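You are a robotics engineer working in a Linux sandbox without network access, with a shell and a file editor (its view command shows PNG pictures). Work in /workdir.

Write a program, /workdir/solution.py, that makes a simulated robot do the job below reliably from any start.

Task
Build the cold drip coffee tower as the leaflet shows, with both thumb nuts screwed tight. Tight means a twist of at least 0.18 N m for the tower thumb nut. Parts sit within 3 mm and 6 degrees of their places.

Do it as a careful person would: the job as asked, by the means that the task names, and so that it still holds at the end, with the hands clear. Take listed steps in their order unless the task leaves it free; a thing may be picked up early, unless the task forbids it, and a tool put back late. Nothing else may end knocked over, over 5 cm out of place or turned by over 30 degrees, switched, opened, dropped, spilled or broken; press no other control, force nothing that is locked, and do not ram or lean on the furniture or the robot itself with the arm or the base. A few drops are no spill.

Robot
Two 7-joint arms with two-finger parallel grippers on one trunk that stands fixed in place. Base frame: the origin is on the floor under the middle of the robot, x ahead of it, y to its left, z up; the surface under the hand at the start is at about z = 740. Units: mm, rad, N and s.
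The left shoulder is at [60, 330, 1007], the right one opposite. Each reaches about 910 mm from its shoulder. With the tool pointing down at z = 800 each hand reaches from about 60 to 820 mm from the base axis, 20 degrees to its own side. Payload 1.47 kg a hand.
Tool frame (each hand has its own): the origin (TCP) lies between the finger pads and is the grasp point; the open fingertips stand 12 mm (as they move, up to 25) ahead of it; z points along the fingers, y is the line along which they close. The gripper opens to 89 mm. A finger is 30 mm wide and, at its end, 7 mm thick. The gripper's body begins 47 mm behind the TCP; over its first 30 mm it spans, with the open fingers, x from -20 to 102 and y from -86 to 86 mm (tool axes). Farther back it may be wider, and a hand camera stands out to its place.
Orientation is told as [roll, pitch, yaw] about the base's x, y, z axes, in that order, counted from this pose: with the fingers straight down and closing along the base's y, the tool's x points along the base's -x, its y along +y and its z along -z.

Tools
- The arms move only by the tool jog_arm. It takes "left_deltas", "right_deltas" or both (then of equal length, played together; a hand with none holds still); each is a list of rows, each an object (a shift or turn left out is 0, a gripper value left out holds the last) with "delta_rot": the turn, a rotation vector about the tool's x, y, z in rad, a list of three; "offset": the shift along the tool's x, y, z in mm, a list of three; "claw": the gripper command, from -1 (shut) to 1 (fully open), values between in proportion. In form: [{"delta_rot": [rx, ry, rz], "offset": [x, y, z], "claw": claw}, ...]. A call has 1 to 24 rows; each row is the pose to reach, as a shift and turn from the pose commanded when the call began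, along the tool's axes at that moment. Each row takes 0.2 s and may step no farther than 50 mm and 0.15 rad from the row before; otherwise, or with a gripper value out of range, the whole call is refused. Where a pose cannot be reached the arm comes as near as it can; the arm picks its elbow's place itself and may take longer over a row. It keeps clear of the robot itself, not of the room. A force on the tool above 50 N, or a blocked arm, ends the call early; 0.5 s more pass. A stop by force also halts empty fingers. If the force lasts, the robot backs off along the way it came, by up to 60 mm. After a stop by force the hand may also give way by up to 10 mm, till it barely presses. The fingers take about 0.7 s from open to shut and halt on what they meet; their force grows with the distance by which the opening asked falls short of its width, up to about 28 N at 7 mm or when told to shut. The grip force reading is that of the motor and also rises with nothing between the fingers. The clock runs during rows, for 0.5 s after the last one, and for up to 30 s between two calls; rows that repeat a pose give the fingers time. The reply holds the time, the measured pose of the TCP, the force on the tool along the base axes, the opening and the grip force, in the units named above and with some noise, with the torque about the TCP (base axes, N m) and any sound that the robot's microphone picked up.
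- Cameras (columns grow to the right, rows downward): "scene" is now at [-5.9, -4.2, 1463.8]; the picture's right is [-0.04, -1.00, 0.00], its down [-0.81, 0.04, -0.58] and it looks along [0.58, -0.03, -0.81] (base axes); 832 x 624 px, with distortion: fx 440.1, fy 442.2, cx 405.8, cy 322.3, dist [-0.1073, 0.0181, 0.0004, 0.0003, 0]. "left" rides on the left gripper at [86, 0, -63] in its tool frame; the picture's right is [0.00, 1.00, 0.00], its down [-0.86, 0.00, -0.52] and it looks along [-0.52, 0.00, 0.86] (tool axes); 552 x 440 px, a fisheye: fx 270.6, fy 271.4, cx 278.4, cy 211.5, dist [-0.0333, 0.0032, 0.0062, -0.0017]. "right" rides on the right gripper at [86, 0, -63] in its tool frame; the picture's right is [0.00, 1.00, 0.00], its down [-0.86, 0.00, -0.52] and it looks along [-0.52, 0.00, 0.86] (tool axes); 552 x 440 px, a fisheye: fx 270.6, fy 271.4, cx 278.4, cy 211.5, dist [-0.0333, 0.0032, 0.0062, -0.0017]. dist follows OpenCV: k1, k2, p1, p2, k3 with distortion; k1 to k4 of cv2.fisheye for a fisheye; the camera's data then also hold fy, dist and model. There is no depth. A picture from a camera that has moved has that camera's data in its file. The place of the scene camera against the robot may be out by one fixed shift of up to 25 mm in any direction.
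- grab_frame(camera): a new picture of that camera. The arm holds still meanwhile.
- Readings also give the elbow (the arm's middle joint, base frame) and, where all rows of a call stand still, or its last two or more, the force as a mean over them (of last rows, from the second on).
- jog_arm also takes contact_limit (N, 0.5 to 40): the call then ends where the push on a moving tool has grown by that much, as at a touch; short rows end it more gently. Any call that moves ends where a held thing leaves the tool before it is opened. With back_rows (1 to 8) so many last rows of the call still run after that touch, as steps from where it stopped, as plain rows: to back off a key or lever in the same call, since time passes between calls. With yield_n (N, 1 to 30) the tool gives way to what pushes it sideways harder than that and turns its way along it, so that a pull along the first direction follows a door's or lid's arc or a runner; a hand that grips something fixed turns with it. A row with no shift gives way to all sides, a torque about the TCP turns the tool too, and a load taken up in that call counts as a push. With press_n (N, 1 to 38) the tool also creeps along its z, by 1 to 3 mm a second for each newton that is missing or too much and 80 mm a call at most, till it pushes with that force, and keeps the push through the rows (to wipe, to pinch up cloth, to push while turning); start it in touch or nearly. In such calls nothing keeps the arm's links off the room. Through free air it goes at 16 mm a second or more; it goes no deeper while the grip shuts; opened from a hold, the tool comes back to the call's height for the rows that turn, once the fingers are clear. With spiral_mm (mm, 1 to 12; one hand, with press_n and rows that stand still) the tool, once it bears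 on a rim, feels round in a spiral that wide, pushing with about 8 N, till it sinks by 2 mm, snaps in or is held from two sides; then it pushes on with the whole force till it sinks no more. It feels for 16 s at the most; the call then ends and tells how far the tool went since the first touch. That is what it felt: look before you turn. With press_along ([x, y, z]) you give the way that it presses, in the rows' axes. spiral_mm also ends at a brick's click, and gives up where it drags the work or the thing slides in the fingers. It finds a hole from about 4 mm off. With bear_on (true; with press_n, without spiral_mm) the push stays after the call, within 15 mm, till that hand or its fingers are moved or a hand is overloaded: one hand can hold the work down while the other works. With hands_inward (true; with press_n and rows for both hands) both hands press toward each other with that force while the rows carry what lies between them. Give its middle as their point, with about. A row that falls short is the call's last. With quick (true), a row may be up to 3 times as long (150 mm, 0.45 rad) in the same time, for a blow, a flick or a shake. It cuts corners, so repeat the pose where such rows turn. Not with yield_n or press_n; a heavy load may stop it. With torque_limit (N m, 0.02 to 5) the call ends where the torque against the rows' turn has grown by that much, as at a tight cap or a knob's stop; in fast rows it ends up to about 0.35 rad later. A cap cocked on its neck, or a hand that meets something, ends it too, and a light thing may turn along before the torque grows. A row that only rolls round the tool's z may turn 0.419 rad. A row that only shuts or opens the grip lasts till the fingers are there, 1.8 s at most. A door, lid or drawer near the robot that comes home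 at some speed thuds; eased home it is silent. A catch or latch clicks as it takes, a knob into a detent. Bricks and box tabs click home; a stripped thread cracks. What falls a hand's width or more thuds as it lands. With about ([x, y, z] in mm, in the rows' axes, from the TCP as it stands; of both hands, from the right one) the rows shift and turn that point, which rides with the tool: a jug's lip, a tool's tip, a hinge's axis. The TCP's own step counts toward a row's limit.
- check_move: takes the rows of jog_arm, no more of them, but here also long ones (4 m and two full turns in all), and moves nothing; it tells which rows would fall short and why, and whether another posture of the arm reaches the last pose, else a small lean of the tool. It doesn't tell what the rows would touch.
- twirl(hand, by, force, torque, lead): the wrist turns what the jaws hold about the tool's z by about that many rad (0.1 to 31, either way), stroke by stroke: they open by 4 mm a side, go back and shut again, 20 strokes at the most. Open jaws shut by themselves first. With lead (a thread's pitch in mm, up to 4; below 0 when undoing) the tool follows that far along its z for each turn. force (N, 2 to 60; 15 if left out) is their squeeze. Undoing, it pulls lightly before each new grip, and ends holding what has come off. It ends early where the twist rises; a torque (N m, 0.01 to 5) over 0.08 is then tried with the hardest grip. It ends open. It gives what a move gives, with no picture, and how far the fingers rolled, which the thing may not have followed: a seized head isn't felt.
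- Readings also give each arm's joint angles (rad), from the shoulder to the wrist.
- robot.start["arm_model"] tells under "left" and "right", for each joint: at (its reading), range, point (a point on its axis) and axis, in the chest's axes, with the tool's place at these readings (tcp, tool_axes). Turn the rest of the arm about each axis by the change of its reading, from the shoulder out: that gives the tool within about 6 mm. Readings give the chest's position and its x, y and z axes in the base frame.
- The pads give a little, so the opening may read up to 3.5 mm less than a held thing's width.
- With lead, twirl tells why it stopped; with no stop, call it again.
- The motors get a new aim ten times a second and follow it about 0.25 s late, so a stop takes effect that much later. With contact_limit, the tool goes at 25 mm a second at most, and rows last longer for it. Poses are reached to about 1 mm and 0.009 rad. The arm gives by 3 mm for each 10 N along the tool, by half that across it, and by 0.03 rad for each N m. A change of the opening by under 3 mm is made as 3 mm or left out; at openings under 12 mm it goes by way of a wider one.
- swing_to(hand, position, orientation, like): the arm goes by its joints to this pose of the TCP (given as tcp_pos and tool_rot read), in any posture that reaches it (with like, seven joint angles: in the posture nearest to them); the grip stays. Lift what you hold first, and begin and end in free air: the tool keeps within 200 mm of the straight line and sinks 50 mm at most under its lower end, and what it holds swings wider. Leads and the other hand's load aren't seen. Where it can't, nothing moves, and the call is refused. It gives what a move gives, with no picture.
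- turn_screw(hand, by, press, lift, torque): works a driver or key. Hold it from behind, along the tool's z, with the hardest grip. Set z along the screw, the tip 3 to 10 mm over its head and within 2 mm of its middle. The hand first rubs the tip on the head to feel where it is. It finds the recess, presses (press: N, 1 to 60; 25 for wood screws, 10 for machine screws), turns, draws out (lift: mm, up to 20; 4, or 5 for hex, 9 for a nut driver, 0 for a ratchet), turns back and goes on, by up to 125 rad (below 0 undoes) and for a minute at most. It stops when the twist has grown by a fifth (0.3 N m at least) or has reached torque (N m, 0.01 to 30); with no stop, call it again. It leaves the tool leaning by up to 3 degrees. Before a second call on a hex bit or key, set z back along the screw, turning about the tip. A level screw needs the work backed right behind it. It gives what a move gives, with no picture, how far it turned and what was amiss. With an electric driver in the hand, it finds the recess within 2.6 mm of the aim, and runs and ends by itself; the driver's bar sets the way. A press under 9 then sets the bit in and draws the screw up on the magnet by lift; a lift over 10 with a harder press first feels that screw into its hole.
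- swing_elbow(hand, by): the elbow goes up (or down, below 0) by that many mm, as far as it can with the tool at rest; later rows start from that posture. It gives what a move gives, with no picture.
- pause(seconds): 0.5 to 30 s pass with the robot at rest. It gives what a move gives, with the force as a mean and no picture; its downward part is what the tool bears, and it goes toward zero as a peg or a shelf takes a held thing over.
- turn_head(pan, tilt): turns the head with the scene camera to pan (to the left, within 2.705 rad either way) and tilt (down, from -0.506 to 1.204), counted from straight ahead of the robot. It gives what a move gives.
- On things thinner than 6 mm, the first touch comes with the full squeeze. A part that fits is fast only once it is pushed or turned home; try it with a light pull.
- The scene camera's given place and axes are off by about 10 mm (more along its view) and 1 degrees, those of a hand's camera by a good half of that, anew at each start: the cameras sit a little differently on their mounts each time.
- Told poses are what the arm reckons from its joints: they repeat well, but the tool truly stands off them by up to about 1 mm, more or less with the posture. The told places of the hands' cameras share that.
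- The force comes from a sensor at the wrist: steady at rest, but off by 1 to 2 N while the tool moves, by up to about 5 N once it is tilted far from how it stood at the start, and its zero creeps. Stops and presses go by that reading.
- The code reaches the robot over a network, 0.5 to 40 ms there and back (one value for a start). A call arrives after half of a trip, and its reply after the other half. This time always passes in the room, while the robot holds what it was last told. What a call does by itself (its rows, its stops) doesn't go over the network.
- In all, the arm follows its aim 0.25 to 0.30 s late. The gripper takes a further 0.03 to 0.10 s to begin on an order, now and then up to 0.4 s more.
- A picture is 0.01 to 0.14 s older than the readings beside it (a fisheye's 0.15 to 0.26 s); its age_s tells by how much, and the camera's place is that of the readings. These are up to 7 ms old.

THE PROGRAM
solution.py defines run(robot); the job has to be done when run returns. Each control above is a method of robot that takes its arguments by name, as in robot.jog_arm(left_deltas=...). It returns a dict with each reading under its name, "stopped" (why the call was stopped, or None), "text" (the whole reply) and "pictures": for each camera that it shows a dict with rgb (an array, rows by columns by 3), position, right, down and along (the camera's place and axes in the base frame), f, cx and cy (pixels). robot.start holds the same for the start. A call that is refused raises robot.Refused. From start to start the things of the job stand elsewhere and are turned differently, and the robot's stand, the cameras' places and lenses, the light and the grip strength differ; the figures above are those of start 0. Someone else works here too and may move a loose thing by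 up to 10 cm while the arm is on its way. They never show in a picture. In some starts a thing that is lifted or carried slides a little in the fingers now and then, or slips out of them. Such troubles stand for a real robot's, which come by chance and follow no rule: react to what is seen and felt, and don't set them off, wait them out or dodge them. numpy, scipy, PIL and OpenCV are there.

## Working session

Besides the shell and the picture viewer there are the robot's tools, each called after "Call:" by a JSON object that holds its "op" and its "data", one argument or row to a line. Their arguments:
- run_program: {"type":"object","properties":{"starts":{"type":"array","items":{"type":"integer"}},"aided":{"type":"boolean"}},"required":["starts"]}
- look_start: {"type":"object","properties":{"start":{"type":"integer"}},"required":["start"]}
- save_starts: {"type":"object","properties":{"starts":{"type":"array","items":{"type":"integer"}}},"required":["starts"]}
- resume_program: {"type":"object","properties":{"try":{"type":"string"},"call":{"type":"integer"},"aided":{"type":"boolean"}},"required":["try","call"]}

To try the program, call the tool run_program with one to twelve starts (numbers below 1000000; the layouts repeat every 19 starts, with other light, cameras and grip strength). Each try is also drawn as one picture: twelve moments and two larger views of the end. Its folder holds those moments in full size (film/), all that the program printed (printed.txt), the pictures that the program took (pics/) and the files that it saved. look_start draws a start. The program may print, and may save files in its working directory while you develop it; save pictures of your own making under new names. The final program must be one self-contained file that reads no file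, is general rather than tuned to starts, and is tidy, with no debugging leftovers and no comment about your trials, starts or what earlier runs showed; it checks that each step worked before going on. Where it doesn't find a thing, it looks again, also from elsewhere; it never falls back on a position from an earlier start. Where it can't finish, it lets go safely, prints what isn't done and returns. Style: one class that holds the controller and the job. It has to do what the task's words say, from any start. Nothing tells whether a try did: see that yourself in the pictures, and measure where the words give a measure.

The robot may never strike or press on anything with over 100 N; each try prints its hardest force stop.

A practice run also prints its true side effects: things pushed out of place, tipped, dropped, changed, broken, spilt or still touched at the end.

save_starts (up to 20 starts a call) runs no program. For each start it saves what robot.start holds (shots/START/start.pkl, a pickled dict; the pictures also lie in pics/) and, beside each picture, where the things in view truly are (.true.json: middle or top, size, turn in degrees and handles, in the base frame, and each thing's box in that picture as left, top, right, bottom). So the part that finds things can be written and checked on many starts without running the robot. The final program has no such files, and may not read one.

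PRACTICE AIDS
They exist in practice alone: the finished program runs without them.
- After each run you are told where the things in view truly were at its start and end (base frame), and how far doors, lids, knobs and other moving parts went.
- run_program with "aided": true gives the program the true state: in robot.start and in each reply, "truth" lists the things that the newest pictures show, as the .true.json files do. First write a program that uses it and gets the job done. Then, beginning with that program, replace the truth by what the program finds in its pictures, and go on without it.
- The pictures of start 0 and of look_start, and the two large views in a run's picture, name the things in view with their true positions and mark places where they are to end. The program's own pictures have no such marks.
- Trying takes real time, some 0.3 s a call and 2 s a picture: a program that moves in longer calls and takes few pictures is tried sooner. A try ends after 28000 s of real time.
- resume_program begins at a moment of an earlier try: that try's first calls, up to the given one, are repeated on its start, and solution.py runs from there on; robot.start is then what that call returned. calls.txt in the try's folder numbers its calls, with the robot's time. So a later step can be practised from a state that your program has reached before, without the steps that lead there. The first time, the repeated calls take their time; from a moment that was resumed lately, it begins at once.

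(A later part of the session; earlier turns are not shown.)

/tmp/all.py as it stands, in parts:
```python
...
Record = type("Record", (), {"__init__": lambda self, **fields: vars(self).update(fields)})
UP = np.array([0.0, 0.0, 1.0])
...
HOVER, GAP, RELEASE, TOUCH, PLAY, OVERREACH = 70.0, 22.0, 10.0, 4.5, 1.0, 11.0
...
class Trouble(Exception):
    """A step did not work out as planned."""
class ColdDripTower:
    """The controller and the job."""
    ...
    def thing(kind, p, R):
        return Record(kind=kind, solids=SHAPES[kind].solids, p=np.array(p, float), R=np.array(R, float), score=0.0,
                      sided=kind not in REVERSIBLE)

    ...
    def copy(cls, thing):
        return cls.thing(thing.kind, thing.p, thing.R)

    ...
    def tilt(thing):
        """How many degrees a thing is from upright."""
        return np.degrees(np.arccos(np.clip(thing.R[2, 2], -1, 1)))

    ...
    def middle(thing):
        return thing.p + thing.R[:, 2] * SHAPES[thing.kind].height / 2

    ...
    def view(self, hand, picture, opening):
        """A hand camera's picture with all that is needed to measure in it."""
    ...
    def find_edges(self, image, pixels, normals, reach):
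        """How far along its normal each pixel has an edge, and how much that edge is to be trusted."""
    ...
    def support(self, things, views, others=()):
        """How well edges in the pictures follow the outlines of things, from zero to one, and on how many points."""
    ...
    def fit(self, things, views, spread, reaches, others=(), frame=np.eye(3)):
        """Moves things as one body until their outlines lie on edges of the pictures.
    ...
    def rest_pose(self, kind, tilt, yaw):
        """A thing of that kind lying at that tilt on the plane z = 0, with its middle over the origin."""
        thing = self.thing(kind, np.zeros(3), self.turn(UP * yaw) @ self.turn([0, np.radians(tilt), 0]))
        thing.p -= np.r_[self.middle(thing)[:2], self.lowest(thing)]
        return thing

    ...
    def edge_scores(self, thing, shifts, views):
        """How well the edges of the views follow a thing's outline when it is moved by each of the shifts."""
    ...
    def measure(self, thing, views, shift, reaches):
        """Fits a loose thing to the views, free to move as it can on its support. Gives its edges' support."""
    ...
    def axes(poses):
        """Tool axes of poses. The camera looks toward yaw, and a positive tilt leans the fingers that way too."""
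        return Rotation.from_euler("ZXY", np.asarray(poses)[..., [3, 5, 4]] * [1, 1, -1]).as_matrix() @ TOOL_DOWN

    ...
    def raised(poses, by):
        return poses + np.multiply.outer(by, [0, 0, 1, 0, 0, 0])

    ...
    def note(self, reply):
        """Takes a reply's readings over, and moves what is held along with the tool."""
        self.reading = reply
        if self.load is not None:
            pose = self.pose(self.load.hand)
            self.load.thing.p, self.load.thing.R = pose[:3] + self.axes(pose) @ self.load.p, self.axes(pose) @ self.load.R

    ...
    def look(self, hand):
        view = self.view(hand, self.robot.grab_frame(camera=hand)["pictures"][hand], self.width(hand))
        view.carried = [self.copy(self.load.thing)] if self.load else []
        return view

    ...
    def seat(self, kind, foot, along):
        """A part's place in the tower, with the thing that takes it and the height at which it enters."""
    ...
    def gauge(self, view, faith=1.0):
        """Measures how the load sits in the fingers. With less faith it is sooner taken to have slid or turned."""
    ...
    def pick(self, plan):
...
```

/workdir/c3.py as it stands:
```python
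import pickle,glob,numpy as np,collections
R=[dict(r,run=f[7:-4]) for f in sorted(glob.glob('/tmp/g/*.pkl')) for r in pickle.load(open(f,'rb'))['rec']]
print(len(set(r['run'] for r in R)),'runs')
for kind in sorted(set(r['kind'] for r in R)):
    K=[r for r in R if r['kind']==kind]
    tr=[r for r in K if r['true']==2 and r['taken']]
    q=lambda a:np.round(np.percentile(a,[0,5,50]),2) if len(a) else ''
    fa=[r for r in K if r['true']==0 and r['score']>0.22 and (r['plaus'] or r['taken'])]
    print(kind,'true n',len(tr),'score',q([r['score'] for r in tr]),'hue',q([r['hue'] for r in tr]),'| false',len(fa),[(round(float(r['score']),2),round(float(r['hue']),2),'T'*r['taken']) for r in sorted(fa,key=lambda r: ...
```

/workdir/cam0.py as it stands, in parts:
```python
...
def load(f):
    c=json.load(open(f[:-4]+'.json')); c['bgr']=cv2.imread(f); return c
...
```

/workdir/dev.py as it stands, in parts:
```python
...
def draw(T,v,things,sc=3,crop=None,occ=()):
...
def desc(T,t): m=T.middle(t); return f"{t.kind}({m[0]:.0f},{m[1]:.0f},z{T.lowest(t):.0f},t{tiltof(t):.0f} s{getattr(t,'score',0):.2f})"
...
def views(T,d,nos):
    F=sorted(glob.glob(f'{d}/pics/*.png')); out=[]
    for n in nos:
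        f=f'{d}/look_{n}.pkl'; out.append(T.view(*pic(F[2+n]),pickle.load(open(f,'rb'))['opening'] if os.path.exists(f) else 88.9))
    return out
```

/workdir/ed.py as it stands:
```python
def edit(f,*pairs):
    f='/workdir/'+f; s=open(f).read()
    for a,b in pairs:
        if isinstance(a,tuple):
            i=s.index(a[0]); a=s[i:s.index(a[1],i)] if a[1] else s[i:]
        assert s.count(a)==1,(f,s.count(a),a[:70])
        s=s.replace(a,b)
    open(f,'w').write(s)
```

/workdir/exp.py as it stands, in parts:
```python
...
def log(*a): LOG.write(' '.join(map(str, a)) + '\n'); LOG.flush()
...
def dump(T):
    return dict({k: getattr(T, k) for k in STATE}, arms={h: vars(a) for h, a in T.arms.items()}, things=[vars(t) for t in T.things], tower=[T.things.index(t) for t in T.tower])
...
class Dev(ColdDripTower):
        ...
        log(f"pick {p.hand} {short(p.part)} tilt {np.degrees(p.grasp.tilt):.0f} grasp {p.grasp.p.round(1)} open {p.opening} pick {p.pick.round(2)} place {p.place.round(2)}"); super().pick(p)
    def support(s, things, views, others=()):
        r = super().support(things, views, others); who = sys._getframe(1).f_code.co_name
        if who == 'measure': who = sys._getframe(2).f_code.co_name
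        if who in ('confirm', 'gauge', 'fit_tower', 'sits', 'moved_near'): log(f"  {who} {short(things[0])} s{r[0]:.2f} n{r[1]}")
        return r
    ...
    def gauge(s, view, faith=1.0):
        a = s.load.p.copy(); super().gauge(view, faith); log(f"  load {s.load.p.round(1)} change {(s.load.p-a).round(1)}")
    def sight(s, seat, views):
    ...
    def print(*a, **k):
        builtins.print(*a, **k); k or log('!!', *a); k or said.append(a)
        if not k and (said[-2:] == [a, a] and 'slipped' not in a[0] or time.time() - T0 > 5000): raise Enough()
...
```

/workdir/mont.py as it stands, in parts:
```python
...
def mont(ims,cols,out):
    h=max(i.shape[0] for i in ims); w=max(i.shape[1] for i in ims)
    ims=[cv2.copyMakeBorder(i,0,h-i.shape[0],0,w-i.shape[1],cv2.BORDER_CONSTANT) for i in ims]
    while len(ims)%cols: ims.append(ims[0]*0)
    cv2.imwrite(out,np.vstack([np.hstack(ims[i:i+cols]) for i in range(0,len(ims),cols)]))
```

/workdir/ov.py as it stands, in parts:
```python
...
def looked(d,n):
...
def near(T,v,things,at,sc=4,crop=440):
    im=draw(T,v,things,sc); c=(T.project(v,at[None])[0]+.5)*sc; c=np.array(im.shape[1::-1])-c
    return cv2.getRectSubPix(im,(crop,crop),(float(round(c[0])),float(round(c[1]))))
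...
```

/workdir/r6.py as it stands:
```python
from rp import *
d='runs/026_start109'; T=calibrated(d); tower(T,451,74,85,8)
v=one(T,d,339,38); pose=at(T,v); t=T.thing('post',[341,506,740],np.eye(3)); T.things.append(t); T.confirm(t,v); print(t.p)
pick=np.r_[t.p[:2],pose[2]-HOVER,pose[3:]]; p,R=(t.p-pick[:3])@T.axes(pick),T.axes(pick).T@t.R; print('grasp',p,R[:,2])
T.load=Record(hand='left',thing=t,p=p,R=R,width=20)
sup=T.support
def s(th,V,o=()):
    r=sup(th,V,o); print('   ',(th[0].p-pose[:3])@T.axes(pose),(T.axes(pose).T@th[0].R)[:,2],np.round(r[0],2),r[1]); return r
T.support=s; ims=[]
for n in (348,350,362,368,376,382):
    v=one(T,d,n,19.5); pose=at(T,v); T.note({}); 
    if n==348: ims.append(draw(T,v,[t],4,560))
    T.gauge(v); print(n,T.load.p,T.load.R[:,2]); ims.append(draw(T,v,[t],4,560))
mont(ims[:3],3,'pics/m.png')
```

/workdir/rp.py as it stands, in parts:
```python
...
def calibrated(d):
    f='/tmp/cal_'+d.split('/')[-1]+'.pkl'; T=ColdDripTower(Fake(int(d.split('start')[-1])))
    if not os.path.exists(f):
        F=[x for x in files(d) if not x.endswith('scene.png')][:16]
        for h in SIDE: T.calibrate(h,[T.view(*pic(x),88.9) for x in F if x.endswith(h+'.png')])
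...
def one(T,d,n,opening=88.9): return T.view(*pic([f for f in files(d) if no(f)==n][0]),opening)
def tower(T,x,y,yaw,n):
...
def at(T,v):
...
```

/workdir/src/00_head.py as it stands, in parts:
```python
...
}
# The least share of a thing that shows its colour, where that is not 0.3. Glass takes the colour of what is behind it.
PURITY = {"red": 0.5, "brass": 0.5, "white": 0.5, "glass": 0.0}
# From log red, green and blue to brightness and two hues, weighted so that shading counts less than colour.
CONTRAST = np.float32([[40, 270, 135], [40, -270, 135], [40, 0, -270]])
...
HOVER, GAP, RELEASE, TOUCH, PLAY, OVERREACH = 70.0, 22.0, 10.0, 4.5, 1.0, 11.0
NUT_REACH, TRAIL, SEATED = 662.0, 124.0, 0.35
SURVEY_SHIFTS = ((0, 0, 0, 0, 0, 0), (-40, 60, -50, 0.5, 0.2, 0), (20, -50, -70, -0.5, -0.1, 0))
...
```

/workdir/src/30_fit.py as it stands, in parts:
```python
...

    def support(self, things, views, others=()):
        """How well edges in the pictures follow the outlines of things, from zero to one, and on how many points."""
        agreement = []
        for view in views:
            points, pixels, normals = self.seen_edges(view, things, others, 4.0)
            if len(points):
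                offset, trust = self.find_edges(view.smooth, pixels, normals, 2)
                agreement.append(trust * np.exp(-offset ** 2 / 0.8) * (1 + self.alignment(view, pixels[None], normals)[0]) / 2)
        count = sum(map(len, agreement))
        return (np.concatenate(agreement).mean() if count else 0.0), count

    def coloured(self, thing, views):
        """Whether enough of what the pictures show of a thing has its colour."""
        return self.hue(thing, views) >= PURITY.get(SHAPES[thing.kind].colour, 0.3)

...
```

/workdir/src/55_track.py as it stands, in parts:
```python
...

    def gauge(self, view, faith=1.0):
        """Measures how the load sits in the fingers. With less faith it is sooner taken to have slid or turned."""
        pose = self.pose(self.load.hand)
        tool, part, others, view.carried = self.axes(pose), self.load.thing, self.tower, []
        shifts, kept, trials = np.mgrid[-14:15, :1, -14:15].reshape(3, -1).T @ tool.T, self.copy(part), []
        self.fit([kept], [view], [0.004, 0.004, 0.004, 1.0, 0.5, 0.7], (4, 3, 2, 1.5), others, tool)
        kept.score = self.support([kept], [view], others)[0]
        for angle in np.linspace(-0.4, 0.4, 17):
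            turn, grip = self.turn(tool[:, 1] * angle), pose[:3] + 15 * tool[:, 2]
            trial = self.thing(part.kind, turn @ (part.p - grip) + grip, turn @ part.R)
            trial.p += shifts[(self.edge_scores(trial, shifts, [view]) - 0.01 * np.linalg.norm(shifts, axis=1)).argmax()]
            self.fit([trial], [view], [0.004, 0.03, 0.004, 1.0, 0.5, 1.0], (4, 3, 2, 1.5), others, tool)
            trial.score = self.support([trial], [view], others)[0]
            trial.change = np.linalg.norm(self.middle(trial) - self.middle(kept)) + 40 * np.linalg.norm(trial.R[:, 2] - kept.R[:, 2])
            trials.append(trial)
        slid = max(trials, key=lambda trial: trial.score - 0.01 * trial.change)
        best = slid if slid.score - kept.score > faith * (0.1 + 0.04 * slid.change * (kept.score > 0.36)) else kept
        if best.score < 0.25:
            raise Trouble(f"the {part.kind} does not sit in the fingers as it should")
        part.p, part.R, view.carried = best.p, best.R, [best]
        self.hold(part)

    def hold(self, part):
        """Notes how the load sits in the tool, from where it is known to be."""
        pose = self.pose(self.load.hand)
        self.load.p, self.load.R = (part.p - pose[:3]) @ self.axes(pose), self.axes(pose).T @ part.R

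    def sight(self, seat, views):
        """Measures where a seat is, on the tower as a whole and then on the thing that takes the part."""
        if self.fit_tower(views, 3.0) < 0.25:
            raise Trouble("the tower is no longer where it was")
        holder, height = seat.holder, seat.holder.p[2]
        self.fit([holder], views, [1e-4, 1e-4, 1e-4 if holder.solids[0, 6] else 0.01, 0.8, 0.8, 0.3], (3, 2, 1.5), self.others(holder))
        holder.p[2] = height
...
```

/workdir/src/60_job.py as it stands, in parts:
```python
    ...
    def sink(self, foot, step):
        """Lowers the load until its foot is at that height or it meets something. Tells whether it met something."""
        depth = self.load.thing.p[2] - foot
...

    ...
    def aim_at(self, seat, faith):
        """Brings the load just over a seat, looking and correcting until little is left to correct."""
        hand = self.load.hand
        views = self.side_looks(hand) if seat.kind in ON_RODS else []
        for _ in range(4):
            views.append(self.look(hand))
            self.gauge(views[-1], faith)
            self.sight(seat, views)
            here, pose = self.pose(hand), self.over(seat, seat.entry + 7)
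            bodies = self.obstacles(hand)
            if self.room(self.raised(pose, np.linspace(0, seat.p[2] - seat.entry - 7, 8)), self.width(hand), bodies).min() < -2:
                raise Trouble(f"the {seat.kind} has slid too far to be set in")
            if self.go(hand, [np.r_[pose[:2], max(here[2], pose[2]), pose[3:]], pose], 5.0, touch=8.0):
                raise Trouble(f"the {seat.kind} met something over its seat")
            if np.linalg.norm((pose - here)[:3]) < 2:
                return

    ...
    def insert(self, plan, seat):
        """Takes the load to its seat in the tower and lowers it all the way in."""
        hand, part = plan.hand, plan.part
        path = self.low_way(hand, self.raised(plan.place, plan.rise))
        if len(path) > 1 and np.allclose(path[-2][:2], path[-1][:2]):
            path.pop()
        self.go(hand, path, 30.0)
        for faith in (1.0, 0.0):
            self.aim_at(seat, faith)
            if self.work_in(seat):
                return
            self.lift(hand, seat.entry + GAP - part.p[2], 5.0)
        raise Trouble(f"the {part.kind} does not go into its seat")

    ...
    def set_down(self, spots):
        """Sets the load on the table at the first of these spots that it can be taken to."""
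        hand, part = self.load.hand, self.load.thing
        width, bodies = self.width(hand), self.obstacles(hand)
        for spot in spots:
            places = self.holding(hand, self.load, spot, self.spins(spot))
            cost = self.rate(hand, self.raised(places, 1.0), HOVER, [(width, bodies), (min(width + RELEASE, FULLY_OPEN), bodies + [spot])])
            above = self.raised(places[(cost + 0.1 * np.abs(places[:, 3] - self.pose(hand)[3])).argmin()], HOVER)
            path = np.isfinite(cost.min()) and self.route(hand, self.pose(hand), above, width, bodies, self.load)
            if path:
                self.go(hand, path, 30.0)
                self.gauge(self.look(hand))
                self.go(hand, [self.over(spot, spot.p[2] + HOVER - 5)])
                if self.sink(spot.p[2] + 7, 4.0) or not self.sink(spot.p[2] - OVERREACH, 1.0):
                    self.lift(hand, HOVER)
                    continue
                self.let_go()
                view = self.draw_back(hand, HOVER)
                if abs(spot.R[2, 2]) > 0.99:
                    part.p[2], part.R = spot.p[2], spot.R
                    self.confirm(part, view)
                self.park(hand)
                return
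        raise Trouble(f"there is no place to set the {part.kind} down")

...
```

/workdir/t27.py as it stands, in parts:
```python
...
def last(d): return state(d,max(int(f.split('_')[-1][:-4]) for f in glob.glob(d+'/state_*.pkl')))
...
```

```bash
cd /workdir && export OMP_NUM_THREADS=1; cat > r8.py <<'E'
from rp import *
d='runs/026_start109'; T=calibrated(d); tower(T,451,74,85,14)
v=one(T,d,603,72); best=[]
for yaw in np.arange(0,6.28,0.1):
    t=T.rest_pose('flask',90,yaw); t.p+=[496,-204,740]; t.score=T.measure(t,[v],4.0,(8,5,3,2)); best.append(t)
t=max(best,key=lambda t:t.score); print(desc(T,t),t.R[:,2])
pose=at(T,v); pick=T.raised(pose,-HOVER); p,R=(t.p-pick[:3])@T.axes(pick),T.axes(pick).T@t.R; print('grasp',p,R[:,2],pose)
T.things.append(t); T.load=Record(hand='left',thing=t,p=p,R=R,width=54)
v=one(T,d,609,54); pose=at(T,v); T.note({}); print(pose,desc(T,t)); t0=T.copy(t)
sup=T.support
def s(th,V,o=()):
    r=sup(th,V,o); print('   ',(T.middle(th[0])-T.middle(t0)),np.degrees(np.linalg.norm(th[0].R[:,2]-t0.R[:,2])).round(1),np.round(r[0],2),r[1]); return r
T.support=s; T.gauge(v)
mont([draw(T,v,[t0],3,600),draw(T,v,[t],3,600)],2,'pics/m.png')
E
python r8.py
```

```text
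flask(495,-205,z739,t89 s0.41) [-1.   -0.03  0.01]
grasp [24.45  1.12 50.27] [-0.7   0.01 -0.72] [ 472.94 -203.32  854.37    3.16   -0.79   -0.  ]
[ 469.67   78.14 1042.83    3.26    0.78    0.  ] flask(452,74,z990,t1 s0.41)
    [0.23 0.36 0.05] 0.0 0.17 61
    [-2.25  0.36 -3.18] 22.1 0.27 109
    [-7.81 -0.64 -0.99] 18.8 0.41 112
    [-6.   -0.51 -1.36] 18.5 0.4 111
    [-3.65 -0.29 -0.52] 14.5 0.25 112
    [-3.47 -0.27  0.47] 11.8 0.21 115
    [-1.1   0.65 -1.45] 7.5 0.36 72
    [-1.87  0.73 -2.95] 3.6 0.38 63
    [-1.33  0.54 -3.69] 1.3 0.48 63
    [-2.22  0.58 -3.84] 0.2 0.49 63
    [-3.09  0.45 -4.23] 2.2 0.46 65
    [-2.39  0.29 -4.68] 3.6 0.36 65
    [-0.78  0.26 -6.02] 7.7 0.22 64
    [ 0.51  0.24 -7.15] 11.1 0.18 66
    [ 3.4   0.58 -8.18] 13.8 0.14 69
    [ 3.61  0.41 -9.08] 16.4 0.17 100
    [ 5.83  0.57 -9.49] 19.7 0.13 91
    [ 6.7   0.8  -9.66] 21.3 0.13 93
```

View /workdir/pics/m.png

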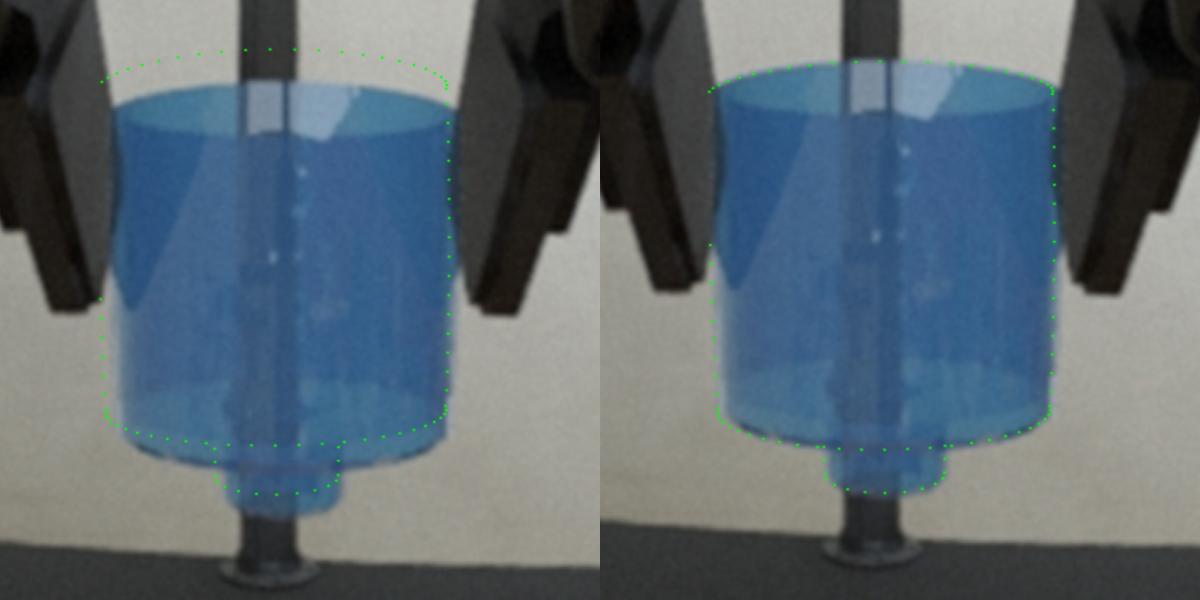

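```bash
cd /workdir && export OMP_NUM_THREADS=1; cat > /tmp/e4.py <<'E'
import sys; sys.path.insert(0,'/workdir')
from ed import edit
edit('src/55_track.py',
(("    def gauge(self","    def hold(self"),'''    def gauge(self, view, faith=1.0):
        """Measures how the load sits in the fingers. Tells whether the view shows it there.

        It is readily taken to have slid down, less so to have turned or moved aside; with less faith, sooner.
        """
        def doubt(shifts, angle):
            return 0.04 * np.abs(shifts[..., 0]) + np.maximum(0.006 * shifts[..., 2], -0.04 * shifts[..., 2]) + 0.7 * abs(angle)

        pose = self.pose(self.load.hand)
        tool, part, others = self.axes(pose), self.load.thing, self.tower
        aside = np.cross(UP, tool[:, 1]) / np.linalg.norm(tool[:2, 1])
        frame, grip = np.c_[aside, tool[:, 1], np.cross(aside, tool[:, 1])], pose[:3] + 15 * tool[:, 2]
        shifts, trials, view.carried = np.mgrid[-12:13, :1, -8:15].reshape(3, -1).T, [self.copy(part)], []
        self.fit(trials, [view], [0.004, 0.004, 0.004, 1.0, 0.5, 0.7], (4, 3, 2, 1.5), others, tool)
        trials[0].doubt = 0.0
        for angle in np.linspace(-0.4, 0.4, 17):
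            turn = self.turn(tool[:, 1] * angle)
            trial = self.thing(part.kind, turn @ (part.p - grip) + grip, turn @ part.R)
            trial.p += frame @ shifts[(self.edge_scores(trial, shifts @ frame.T, [view]) - faith * doubt(shifts, 0) / 2).argmax()]
            self.fit([trial], [view], [0.004, 0.02, 0.004, 0.7, 0.5, 1.0], (4, 3, 2, 1.5), others, frame)
            turn = trial.R @ part.R.T
            trial.doubt = 0.06 + doubt((trial.p + turn @ (grip - part.p) - grip) @ frame, Rotation.from_matrix(turn).magnitude())
            trials.append(trial)
        for trial in trials:
            trial.score = self.support([trial], [view], others)[0]
        best = max(trials, key=lambda trial: (trial.score > 0.25, trial.score - max(faith, 0.2) * trial.doubt))
        if best.score > 0.25:
            part.p, part.R = best.p, best.R
            self.hold(part)
        view.carried = [self.copy(part)]
        return best.score > 0.25

'''))
edit('src/60_job.py',
("""            self.gauge(views[-1], faith)
""","""            if not self.gauge(views[-1], faith):
                raise Trouble(f"the {seat.kind} does not sit in the fingers as it should")
"""),
("""                self.gauge(self.look(hand))
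""","""                gauged = self.gauge(self.look(hand))
"""),
("""                if self.sink(spot.p[2] + 7, 4.0) or not self.sink(spot.p[2] - OVERREACH, 1.0):
""","""                early = self.sink(spot.p[2] + 7, 4.0)
                if gauged if early else not self.sink(spot.p[2] - OVERREACH, 1.0):
"""))
E
python /tmp/e4.py; python - <<'E'
import numpy as np
y=np.array([0,1.,0]); a=np.cross([0,0,1.],y); print(a,np.cross(a,y))
E
cat > c2.py <<'E'
from ov import *
import re
exec(compile(open('src_bak9/55_track.py').read().join(['class Old(ColdDripTower):\n','']),'old','exec'))
def logged(d):
    L=open(d+'/log.txt').read().split('\n'); n=None; first=True
    for i,l in enumerate(L):
        m=re.search(r'pic \w+ no\.(\d+)',l)
        if m: n=int(m.group(1))
        if l.startswith('pick'): first=True
        if l.startswith('  gauge') and L[i+1].startswith('  gauge'):
            out=[]
            for x in L[i:]:
                if x.startswith('pick') or x.startswith('==') or x.startswith('!!'): break
                if x.startswith('  sink') and 'True' in x: a=re.findall(r'-?\d+\.?\d*',x); out.append(float(a[3])-float(a[0])-6)
            yield n,first,out; first=False
if __name__=='__main__':
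  for d in sorted(glob.glob('runs/02[345]_*'))[int(sys.argv[1])::int(sys.argv[2])]:
    for n,first,out in logged(d):
        if not first: continue
        T,v,part=looked(d,n); p0,R0,m0=part.p.copy(),part.R.copy(),T.middle(part); F=v.fingers; res=[]
        a=np.cross(UP,F.R[:,1]); frame=np.c_[a,F.R[:,1],np.cross(a,F.R[:,1])]
        for g in (Old.gauge,ColdDripTower.gauge):
            part.p,part.R=p0.copy(),R0.copy()
            try: ok=g(T,v); res.append(((part.p-p0)@frame,np.degrees(np.linalg.norm(part.R[:,2]-R0[:,2])),T.support([part],[v],T.tower)[0] if False else ok))
            except Trouble: res.append((np.zeros(3)+99,0,0))
        if np.linalg.norm(res[0][0]-res[1][0])>0.8 or np.linalg.norm(res[1][0])>2.5 or not res[1][2]: print(d[5:],n,part.kind,*[f'{a.round(1)} t{b:.1f}' for a,b,c in res],res[1][2],len(out),np.round(out[-1:],1),flush=True)
E
(timeout 570 python c2.py 0 2 > /tmp/c2_0.txt &) ; timeout 570 python c2.py 1 2 > /tmp/c2_1.txt; sleep 5; cat /tmp/c2_?.txt | sed 's/start//' | tr -s ' '; cat /tmp/c1_0.txt /tmp/c1_1.txt | wc -l
```

```text
[-1.  0.  0.] [ 0.  0. -1.]
023_32 84 flask [-0.5 -0.8 1.7] t0.2 [-0.7 -0.7 2.8] t0.7 True 0 []
023_34 147 nozzle [-5. 0.3 -0.9] t3.8 [-2. 0.4 -1.7] t2.8 True 16 [0.1]
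023_34 151 flask [-2.9 0.2 0.4] t0.8 [-3.4 0.4 -0.1] t2.6 True 1 [-3.8]
023_36 120 plate [-0.2 -0.6 5.8] t0.2 [-0.2 -0.6 5.8] t0.2 True 1 [0.5]
024_21 55 plate [1.3 0.3 4.2] t3.7 [1.3 0.3 4.2] t3.7 True 1 [0.6]
024_21 67 spreader [-0.3 0.5 0.7] t0.0 [0.3 0.6 0.1] t2.6 True 1 [-0.1]
024_21 88 nut [-0.7 0.1 -0.4] t0.0 [-1.9 0.1 -0.4] t3.0 True 2 [0.8]
024_23 93 nut [ 0.4 -0.1 0.5] t0.0 [-0.4 -0.1 2. ] t0.3 True 1 [1.5]
024_26 46 basket [-1.6 0.3 4.5] t1.1 [-0.5 0.3 3.7] t0.3 True 1 [-1.]
024_29 89 plate [ 1.1 -0.5 6. ] t5.3 [ 1.1 -0.5 6. ] t5.3 True 0 []
024_53 99 post [ 0.9 -0.4 0.3] t0.1 [-0.7 -0.4 1.8] t0.3 True 1 [0.7]
024_53 123 flask [-0.4 -0.2 -2. ] t0.1 [-2.1 -0.5 -0.8] t2.5 True 4 [2.1]
025_52 88 nut [-2.7 0.6 0.3] t2.6 [-2. 0.6 -0.2] t2.7 True 6 [-0.2]
023_28 76 post [ 0.6 -0.8 0.4] t0.1 [ 0.2 -0.8 2.9] t0.2 True 1 [1.]
023_31 123 lid [-0.4 0.1 -1.6] t0.9 [-1.6 0.2 0.4] t3.5 True 1 [1.5]
023_35 44 post [-1.8 -0. 4.5] t1.0 [0.1 0.1 3. ] t0.3 True 7 [-1.7]
023_37 27 post [-2.7 -0.1 1.2] t3.3 [-2.4 -0.2 0.4] t2.1 True 3 [-1.4]
024_22 64 post [-1.6 -0.2 0.7] t2.6 [-0.4 -0.3 0.9] t0.1 True 1 [0.]
024_24 101 nut [-1.8 -0.2 0.6] t2.0 [-1.2 -0.1 -0.3] t2.5 True 6 [-0.1]
024_38 27 post [-2.5 0.7 1.3] t0.6 [-2.3 0.7 1.3] t0.2 True 2 [-1.6]
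024_47 77 post [0.9 0. 0.6] t0.0 [-0.4 0. 1.8] t0.1 True 1 [0.1]
025_41 114 plate [0.8 0.7 3.9] t4.2 [0.9 0.7 3.8] t4.3 True 9 [0.8]
025_41 139 basket [-3.9 0. -1. ] t1.3 [-0.8 0.2 -2. ] t0.5 True 1 [0.2]
025_41 192 nozzle [ 0.3 -0.6 -0.2] t0.2 [-1. -0.6 -0.2] t1.6 True 18 [0.4]
025_49 38 plate [-0.3 -1.4 2.1] t2.3 [-0.2 -1.4 2.1] t2.3 True 1 [0.4]
025_49 132 post [0.4 0.3 0.4] t0.2 [-2.5 0.3 1.4] t2.5 True 1 [0.8]
025_49 163 lid [0.1 0.1 0.3] t0.0 [-2. 0.1 6.3] t5.3 True 19 [-3.4]
025_51 101 flask [-1.3 0.1 2.4] t0.2 [-0.4 -0. 1.4] t0.2 True 5 [-0.7]
025_54 83 spreader [ 0.2 -0.2 1.1] t0.0 [-1.8 0.1 3.4] t1.1 True 1 [-1.8]
56
```

```bash
cd /workdir && export OMP_NUM_THREADS=1; cat > r9.py <<'E'
from ov import *
ims=[]
for r,n in [a.split(':') for a in sys.argv[1:]]:
    d=glob.glob(f'runs/{r[:3]}_start{r[4:]}')[0]; T,v,part=looked(d,int(n)); k=T.copy(part); tool=v.fingers.R
    T.fit([k],[v],[0.004,0.004,0.004,1.0,0.5,0.7],(4,3,2,1.5),T.tower,tool); T.gauge(v)
    c=T.middle(k); ims+=[near(T,v,[k],c,3,400),near(T,v,[part],c,3,400)]
mont(ims,4,'pics/m.png')
E
python r9.py 024_21:88 025_49:132 025_49:163 025_54:83 024_53:123 025_41:192
```

```text
(no output)
```

View /workdir/pics/m.png

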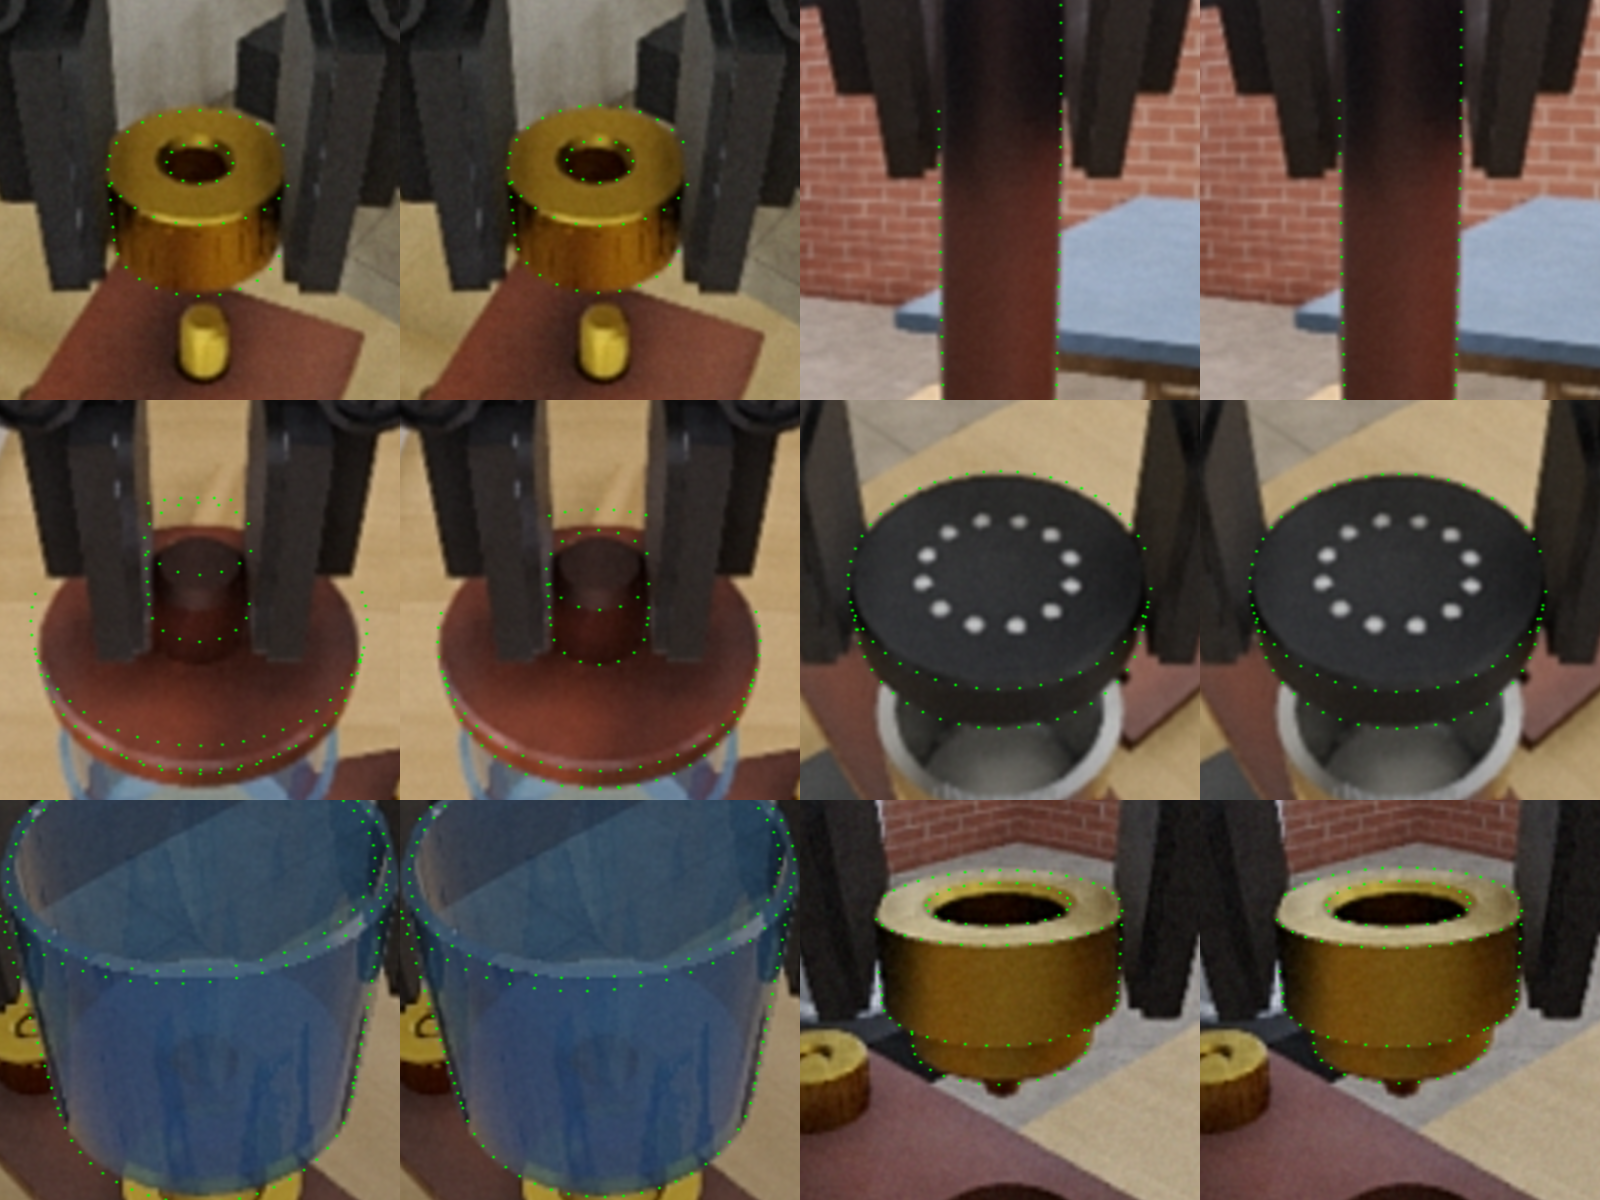

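```bash
cd /workdir && export OMP_NUM_THREADS=1; cat > /tmp/e5.py <<'E'
import sys; sys.path.insert(0,'/workdir')
from ed import edit
edit('src/30_fit.py',
("""    def support(self, things, views, others=()):
        \"\"\"How well edges in the pictures follow the outlines of things, from zero to one, and on how many points.\"\"\"
""","""    def support(self, things, views, others=(), slack=1):
        \"\"\"How well edges in the pictures follow outlines within about slack pixels, from zero to one, and on how many points.\"\"\"
"""),
("""self.find_edges(view.smooth, pixels, normals, 2)
                agreement.append(trust * np.exp(-offset ** 2 / 0.8)""","""self.find_edges(view.smooth, pixels, normals, slack + 1)
                agreement.append(trust * np.exp(-(offset / slack) ** 2 / 0.8)"""))
edit('src/55_track.py',("trial.score = self.support([trial], [view], others)[0]\n        best","trial.score = self.support([trial], [view], others, 2)[0]\n        best"))
edit('exp.py',("def support(s, things, views, others=()):\n        r = super().support(things, views, others)","def support(s, things, views, others=(), slack=1):\n        r = super().support(things, views, others, slack)"))
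E
python /tmp/e5.py; cat > c6.py <<'E'
from c2 import *
D=[]
for d in sorted(glob.glob('runs/02[345]_*'))[int(sys.argv[1])::int(sys.argv[2])]:
    for n,first,out in logged(d):
        if not first: continue
        T,v,part=looked(d,n); p0,R0=part.p.copy(),part.R.copy(); F=v.fingers
        a=np.cross(UP,F.R[:,1]); frame=np.c_[a,F.R[:,1],np.cross(a,F.R[:,1])]; grip=F.p+15*F.R[:,2]
        rel=lambda t:np.r_[(t.p+t.R@R0.T@(grip-p0)-grip)@frame,np.degrees(Rotation.from_matrix(t.R@R0.T).as_rotvec()@F.R[:,1]),(t.p-p0)@frame]
        try: Old.gauge(T,v); old=rel(part)
        except Trouble: old=None
        part.p,part.R=p0.copy(),R0.copy(); tr=[]; sup=T.support
        def s(th,V,o=(),slack=1):
            r=sup(th,V,o,slack); tr.append(np.r_[rel(th[0]),sup(th,V,o,1)[0],r[0],sup(th,V,o,3)[0],r[1]]); return r
        T.support=s; T.gauge(v)
        D.append(dict(run=d[5:],n=n,kind=part.kind,old=old,out=out,trials=np.array(tr)))
pickle.dump(D,open(f'/tmp/c6_{sys.argv[1]}.pkl','wb'))
E
(timeout 570 python c6.py 0 2 &) ; timeout 570 python c6.py 1 2; sleep 10; ls /tmp/c6*; cat /tmp/c1_0.txt /tmp/c1_1.txt | wc -l
```

```text
/tmp/c6_0.pkl
/tmp/c6_1.pkl
67
```

```bash
cd /workdir && cat > c7.py <<'E'
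import pickle,numpy as np,sys
np.set_printoptions(precision=1,suppress=True,linewidth=200)
D=pickle.load(open('/tmp/c6_0.pkl','rb'))+pickle.load(open('/tmp/c6_1.pkl','rb')); print(len(D))
def doubt(t): return 0.04*abs(t[:,0])+np.maximum(0.006*t[:,2],-0.04*t[:,2])+0.7*np.radians(abs(t[:,3]))
for k in sorted(set(d['kind'] for d in D)):
    S=np.array([d['trials'][0,7:10] for d in D if d['kind']==k]); print(k,len(S),*[np.round(100*np.percentile(S[:,i],[0,5,50])) for i in range(3)])
col=int(sys.argv[1])
for d in D:
    t=d['trials']; m=t[:,col]-np.r_[0,0.06+doubt(t[1:])]; i=m.argmax()
    if i or np.linalg.norm(d['old'][4:7]-t[0,4:7])>1 or t[0,col]<0.3: print(d['run'].replace('start',''),d['n'],d['kind'],f'kept {t[0,col]:.2f} -> {t[i,col]:.2f}',t[i,[4,6,3]] if i else 'K','old',d['old'][[4,6,3]],len(d['out']),np.round(d['out'][-1:],1))
E
python c7.py 8 | tr -s ' '
```

```text
634
basket 36 [24. 43. 57.] [35. 58. 74.] [40. 64. 80.]
beaker 37 [23. 36. 51.] [40. 50. 60.] [48. 54. 63.]
cup 40 [41. 45. 52.] [51. 54. 61.] [56. 59. 66.]
flask 47 [20. 34. 54.] [32. 49. 66.] [35. 56. 70.]
funnel 38 [50. 53. 63.] [62. 66. 73.] [66. 69. 76.]
lid 36 [25. 30. 41.] [41. 42. 55.] [48. 53. 62.]
nozzle 46 [36. 37. 50.] [51. 55. 66.] [57. 63. 73.]
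nut 94 [32. 39. 48.] [55. 58. 68.] [64. 68. 76.]
plate 75 [16. 35. 77.] [24. 46. 84.] [28. 52. 86.]
post 148 [34. 46. 67.] [39. 61. 79.] [43. 66. 84.]
spreader 37 [27. 28. 48.] [43. 46. 60.] [47. 49. 64.]
023_25 18 beaker kept 0.40 -> 0.40 K old [-1.8 -1.8 -0.3] 8 [1.4]
023_34 147 nozzle kept 0.55 -> 0.81 [-2. -1.7 -2.8] old [-5. -0.9 -3.8] 16 [0.1]
023_34 151 flask kept 0.38 -> 0.38 K old [-2.9 0.4 0.8] 1 [-3.8]
023_36 120 plate kept 0.24 -> 0.84 [-0.2 5.8 -0.2] old [-0.2 5.8 -0.2] 1 [0.5]
024_21 55 plate kept 0.35 -> 0.81 [1.3 4.2 3.7] old [1.3 4.2 3.7] 1 [0.6]
024_21 67 spreader kept 0.54 -> 0.68 [0.3 0.1 2.6] old [-0.3 0.7 0. ] 1 [-0.1]
024_21 72 post kept 0.70 -> 0.78 [-0.3 1.6 -0.3] old [ 0.1 0.2 -0. ] 1 [-0.4]
024_26 46 basket kept 0.44 -> 0.78 [-0.5 3.7 -0.3] old [-1.6 4.5 -1.1] 1 [-1.]
024_26 77 post kept 0.84 -> 0.84 K old [-1.8 1.5 -1.7] 1 [-0.9]
024_29 89 plate kept 0.28 -> 0.80 [1.1 6. 5.3] old [1.1 6. 5.3] 0 []
024_53 99 post kept 0.71 -> 0.86 [-0.7 1.8 -0.3] old [0.9 0.3 0. ] 1 [0.7]
024_53 123 flask kept 0.46 -> 0.62 [-2.1 -0.8 -2.5] old [-0.4 -2. -0.1] 4 [2.1]
025_52 88 nut kept 0.58 -> 0.58 K old [-2.7 0.3 -2.6] 6 [-0.2]
025_52 101 flask kept 0.32 -> 0.71 [-1.5 1.6 -0.3] old [-2. 1.5 -0.5] 14 [0.3]
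023_28 76 post kept 0.53 -> 0.80 [0.2 2.9 0.2] old [0.6 0.4 0. ] 1 [1.]
023_31 123 lid kept 0.42 -> 0.42 K old [-0.4 -1.6 -0.9] 1 [1.5]
023_35 44 post kept 0.39 -> 0.84 [0.1 3. 0.3] old [-1.8 4.5 1. ] 7 [-1.7]
023_37 27 post kept 0.70 -> 0.81 [-2.4 0.4 -2.1] old [-2.7 1.2 3.3] 3 [-1.4]
024_22 64 post kept 0.83 -> 0.83 K old [-1.6 0.7 -2.6] 1 [0.]
024_24 101 nut kept 0.62 -> 0.62 K old [-1.8 0.6 -2. ] 6 [-0.1]
024_38 27 post kept 0.81 -> 0.81 K old [-2.5 1.3 0.5] 2 [-1.6]
024_47 77 post kept 0.73 -> 0.84 [-0.4 1.8 -0.1] old [0.9 0.6 0. ] 1 [0.1]
025_41 114 plate kept 0.32 -> 0.82 [0.9 3.8 4.3] old [0.8 3.9 4.2] 9 [0.8]
025_41 139 basket kept 0.35 -> 0.71 [-0.8 -2. -0.5] old [-3.9 -1. -1.3] 1 [0.2]
025_41 173 nozzle kept 0.51 -> 0.66 [ 0.1 2.6 -0.6] old [ 0.4 1. -0. ] 1 [1.2]
025_43 55 beaker kept 0.50 -> 0.62 [-0.8 1.4 -0.8] old [-0.7 1.3 -0.8] 1 [-0.9]
025_49 38 plate kept 0.51 -> 0.83 [-0.2 2.1 2.3] old [-0.3 2.1 2.3] 1 [0.4]
025_49 132 post kept 0.75 -> 0.89 [-2.5 1.4 -2.5] old [0.4 0.4 0. ] 1 [0.8]
025_49 163 lid kept 0.43 -> 0.69 [-0.7 7.7 -0.4] old [ 0.1 0.3 -0. ] 19 [-3.4]
025_51 101 flask kept 0.67 -> 0.67 K old [-1.3 2.4 0.2] 5 [-0.7]
025_54 83 spreader kept 0.47 -> 0.59 [0.8 0.9 3.1] old [0.2 1.1 0. ] 1 [-1.8]
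```

```bash
cd /workdir && export OMP_NUM_THREADS=1; cat > /tmp/e6.py <<'E'
import sys; sys.path.insert(0,'/workdir')
from ed import edit
edit('src/55_track.py',("trial.doubt = 0.06 +","trial.doubt = 0.12 +"),
("(trial.score > 0.25, trial.score - max(faith, 0.2) * trial.doubt)","(trial.score > GAUGED, trial.score - faith * trial.doubt)"),
("if best.score > 0.25:","if best.score > GAUGED:"),("return best.score > 0.25","return best.score > GAUGED"))
edit('src/60_job.py',("for faith in (1.0, 0.0):","for faith in (1.0, 0.25):"))
edit('src/00_head.py',("NUT_REACH, TRAIL, SEATED = 662.0, 124.0, 0.35","NUT_REACH, TRAIL, SEATED, GAUGED = 662.0, 124.0, 0.35, 0.33"))
edit('exp.py',("""        a = s.load.p.copy(); super().gauge(view, faith); log(f"  load {s.load.p.round(1)} change {(s.load.p-a).round(1)}")""",
"""        a = s.load.p.copy(); r = super().gauge(view, faith); m = s.middle(s.load.thing)
        t = min(s.robot.last.get('truth', []), key=lambda t: np.linalg.norm(m - t['centre']), default=None)
        log(f"  load {s.load.p.round(1)} change {(s.load.p-a).round(1)} {r} s{view.carried[0].score:.2f} tilt {s.tilt(s.load.thing):.1f}", t and f"true off {(t['centre'] - m).round(1)} t{t['tilt']}"); return r"""),
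("if who in ('confirm', 'gauge', 'fit_tower'","if who in ('confirm', 'fit_tower'"))
E
python /tmp/e6.py; python r8.py | tail -20 | cut -c1-80 >/dev/null; sed -i 's/def s(th,V,o=()):/def s(th,V,o=(),k=1):/; s/r=sup(th,V,o);/r=sup(th,V,o,k);/' r8.py r6.py; python r8.py | sed -n '4p;12,14p'; python r6.py | grep -v '^   '; python c3.py | cut -c1-230
```

```text
    [0.23 0.36 0.05] 0.0 0.25 61
    [-0.92  0.48 -3.63] 1.6 0.61 62
    [-1.78  0.56 -3.93] 0.1 0.65 63
    [-2.21  0.4  -4.35] 1.9 0.58 65
[341.13 506.03 740.  ]
grasp [-0.17  0.35 80.22] [ 0. -0. -1.]
348 [-0.92  0.11 80.95] [ 0. -0. -1.]
350 [-1.41  0.09 81.43] [ 0.01 -0.   -1.  ]
362 [-1.58 -0.21 81.38] [ 0.01 -0.   -1.  ]
368 [-3.69  0.05 80.29] [-0. -0. -1.]
376 [-3.75  0.03 80.38] [-0. -0. -1.]
382 [-3.78 -0.04 80.38] [-0. -0. -1.]
69 runs
base true n 69 score [0.51 0.55 0.66] hue [0.21 0.41 0.57] | false 22 [(0.23, 0.21, ''), (0.22, 0.21, ''), (0.23, 0.2, ''), (0.24, 0.18, ''), (0.22, 0.18, ''), (0.24, 0.17, ''), (0.23, 0.17, '')]
basket true n 69 score [0.47 0.51 0.64] hue [0.34 0.41 0.59] | false 2 [(0.24, 0.26, ''), (0.23, 0.26, '')]
beaker true n 69 score [0.3  0.34 0.41] hue [0.57 0.68 0.82] | false 8 [(0.48, 0.47, ''), (0.44, 0.31, ''), (0.26, 0.34, ''), (0.3, 0.29, ''), (0.24, 0.36, ''), (0.25, 0.31, ''), (0.24, 0.33, '')]
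block true n 0 score  hue  | false 74 [(0.67, 0.51, 'T'), (0.64, 0.53, 'T'), (0.61, 0.54, 'T'), (0.58, 0.56, 'T'), (0.6, 0.54, 'T'), (0.58, 0.56, 'T'), (0.6, 0.54, 'T')]
cup true n 69 score [0.4  0.41 0.46] hue [0.87 0.89 0.96] | false 2 [(0.27, 0.47, ''), (0.36, 0.27, '')]
flask true n 60 score [0.39 0.41 0.47] hue [0.76 0.78 0.89] | false 0 []
funnel true n 69 score [0.49 0.56 0.66] hue [0.82 0.89 0.95] | false 3 [(0.24, 0.46, ''), (0.23, 0.43, ''), (0.24, 0.37, '')]
lid true n 69 score [0.39 0.43 0.5 ] hue [0.99 0.99 1.  ] | false 40 [(0.27, 0.99, ''), (0.26, 0.98, ''), (0.25, 1.0, ''), (0.26, 0.97, ''), (0.25, 0.99, ''), (0.24, 0.99, ''), (0.24, 0.99, '')]
nozzle true n 64 score [0.36 0.5  0.63] hue [0.86 0.92 0.99] | false 0 []
nut true n 69 score [0.57 0.61 0.7 ] hue [0.92 0.95 0.99] | false 78 [(0.78, 1.0, 'T'), (0.76, 1.0, 'T'), (0.75, 1.0, 'T'), (0.75, 1.0, 'T'), (0.75, 1.0, 'T'), (0.75, 0.99, 'T'), (0.74, 0.99, 'T')]
plate true n 138 score [0.4  0.54 0.64] hue [0.66 0.68 0.92] | false 0 []
post true n 275 score [0.37 0.5  0.67] hue [0.87 0.92 0.97] | false 49 [(0.3, 0.99, ''), (0.29, 0.97, ''), (0.28, 0.96, ''), (0.27, 0.99, ''), (0.27, 0.96, ''), (0.26, 0.96, ''), (0.26, 0.97, '')]
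rack true n 0 score  hue  | false 89 [(0.6, 0.78, 'T'), (0.63, 0.73, 'T'), (0.67, 0.67, 'T'), (0.63, 0.71, 'T'), (0.59, 0.75, 'T'), (0.62, 0.7, 'T'), (0.61, 0.71, 'T')]
spreader true n 69 score [0.54 0.59 0.7 ] hue [0.49 0.63 0.81] | false 6 [(0.26, 0.45, ''), (0.22, 0.46, ''), (0.22, 0.39, ''), (0.24, 0.37, ''), (0.23, 0.36, ''), (0.22, 0.3, '')]Traceback (most recent call last):
  File "/workdir/r8.py", line 13, in <module>
    T.support=s; T.gauge(v)
                 ~~~~~~~^^^
  File "/tmp/all.py", line 1517, in gauge
    trial.score = self.support([trial], [view], others, 2)[0]
                  ~~~~~~~~~~~~^^^^^^^^^^^^^^^^^^^^^^^^^^^^
TypeError: s() takes from 2 to 3 positional arguments but 4 were given
```

```bash
cd /workdir && python - <<'E'
from ed import edit
edit('src/00_head.py',(("# The least share","# From log red"),"""# The least share of a thing that shows its colour, where that is not a quarter. Glass and slate can take on any.
PURITY = {"red": 0.5, "brass": 0.5, "white": 0.5, "black": 0.33, "glass": 0.0, "slate": 0.0}
"""))
edit('src/30_fit.py',("colour, 0.3)","colour, 0.25)"))
import pickle,glob
for f in sorted(glob.glob('/tmp/g/*.pkl')):
    R=[r for r in pickle.load(open(f,'rb'))['rec'] if r['kind']=='post' and r['least']==0.3 and (r['plaus'] or r['taken'])]
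    if R and int(f[:-4].split('start')[-1])%19 in (9,15): print(f[7:-4],[(r['desc'][4:],r['true'],'T'*r['taken']) for r in sorted(R,key=lambda r:-r['score'])[:3]])
E
cat /tmp/c1_0.txt /tmp/c1_1.txt | grep -v "MISS \[\] odd \[\] \[\]" | grep -v "MISS \[('flask', [^)]*)\] odd \['flask[^']*'\] \[\]" | grep -v "MISS \[('nozzle', [^)]*)\] odd \['nozzle[^']*'\] \[\]" | cut -c1-250
```

```text
020_start9 [('(443,142,z749,t89 s0.52)', 2, 'T'), ('(575,-372,z748,t88 s0.27)', 0, ''), ('(459,212,z749,t90 s0.25)', 0, '')]
022_start9 [('(443,142,z749,t89 s0.50)', 2, 'T'), ('(601,-274,z747,t93 s0.24)', 0, ''), ('(575,-372,z747,t87 s0.24)', 0, '')]
023_start28 [('(444,142,z749,t88 s0.49)', 2, 'T'), ('(603,-273,z748,t92 s0.27)', 0, ''), ('(575,-274,z746,t94 s0.25)', 0, '')]
023_start34 [('(612,271,z750,t90 s0.37)', 2, 'T'), ('(664,-167,z748,t90 s0.25)', 0, ''), ('(576,187,z748,t93 s0.22)', 0, '')]
024_start47 [('(444,143,z748,t88 s0.53)', 2, 'T'), ('(459,214,z749,t90 s0.24)', 0, ''), ('(576,-372,z747,t87 s0.24)', 0, '')]
024_start53 [('(612,273,z750,t90 s0.45)', 2, 'T'), ('(605,186,z748,t92 s0.24)', 0, ''), ('(662,-166,z748,t91 s0.23)', 0, '')]
026_start104 [('(445,143,z748,t88 s0.48)', 2, 'T'), ('(602,-273,z749,t90 s0.25)', 0, ''), ('(575,-373,z749,t90 s0.22)', 0, '')]
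026_start110 [('(617,272,z750,t90 s0.26)', 2, ''), ('(657,-166,z748,t92 s0.22)', 0, ''), ('(573,192,z748,t92 s0.20)', 0, '')]
026_start110 MISS [('post', [611.0, 272.0, 760.0], 90)] odd [] ['post']
024_start26 MISS [] odd [] ['block']
026_start109 MISS [('nozzle', [499.0, -83.0, 759.0], 90), ('flask', [496.0, -204.0, 766.0], 90)] odd ['flask(498,-202,z740,t90 s0.38)'] ['nozzle']
```

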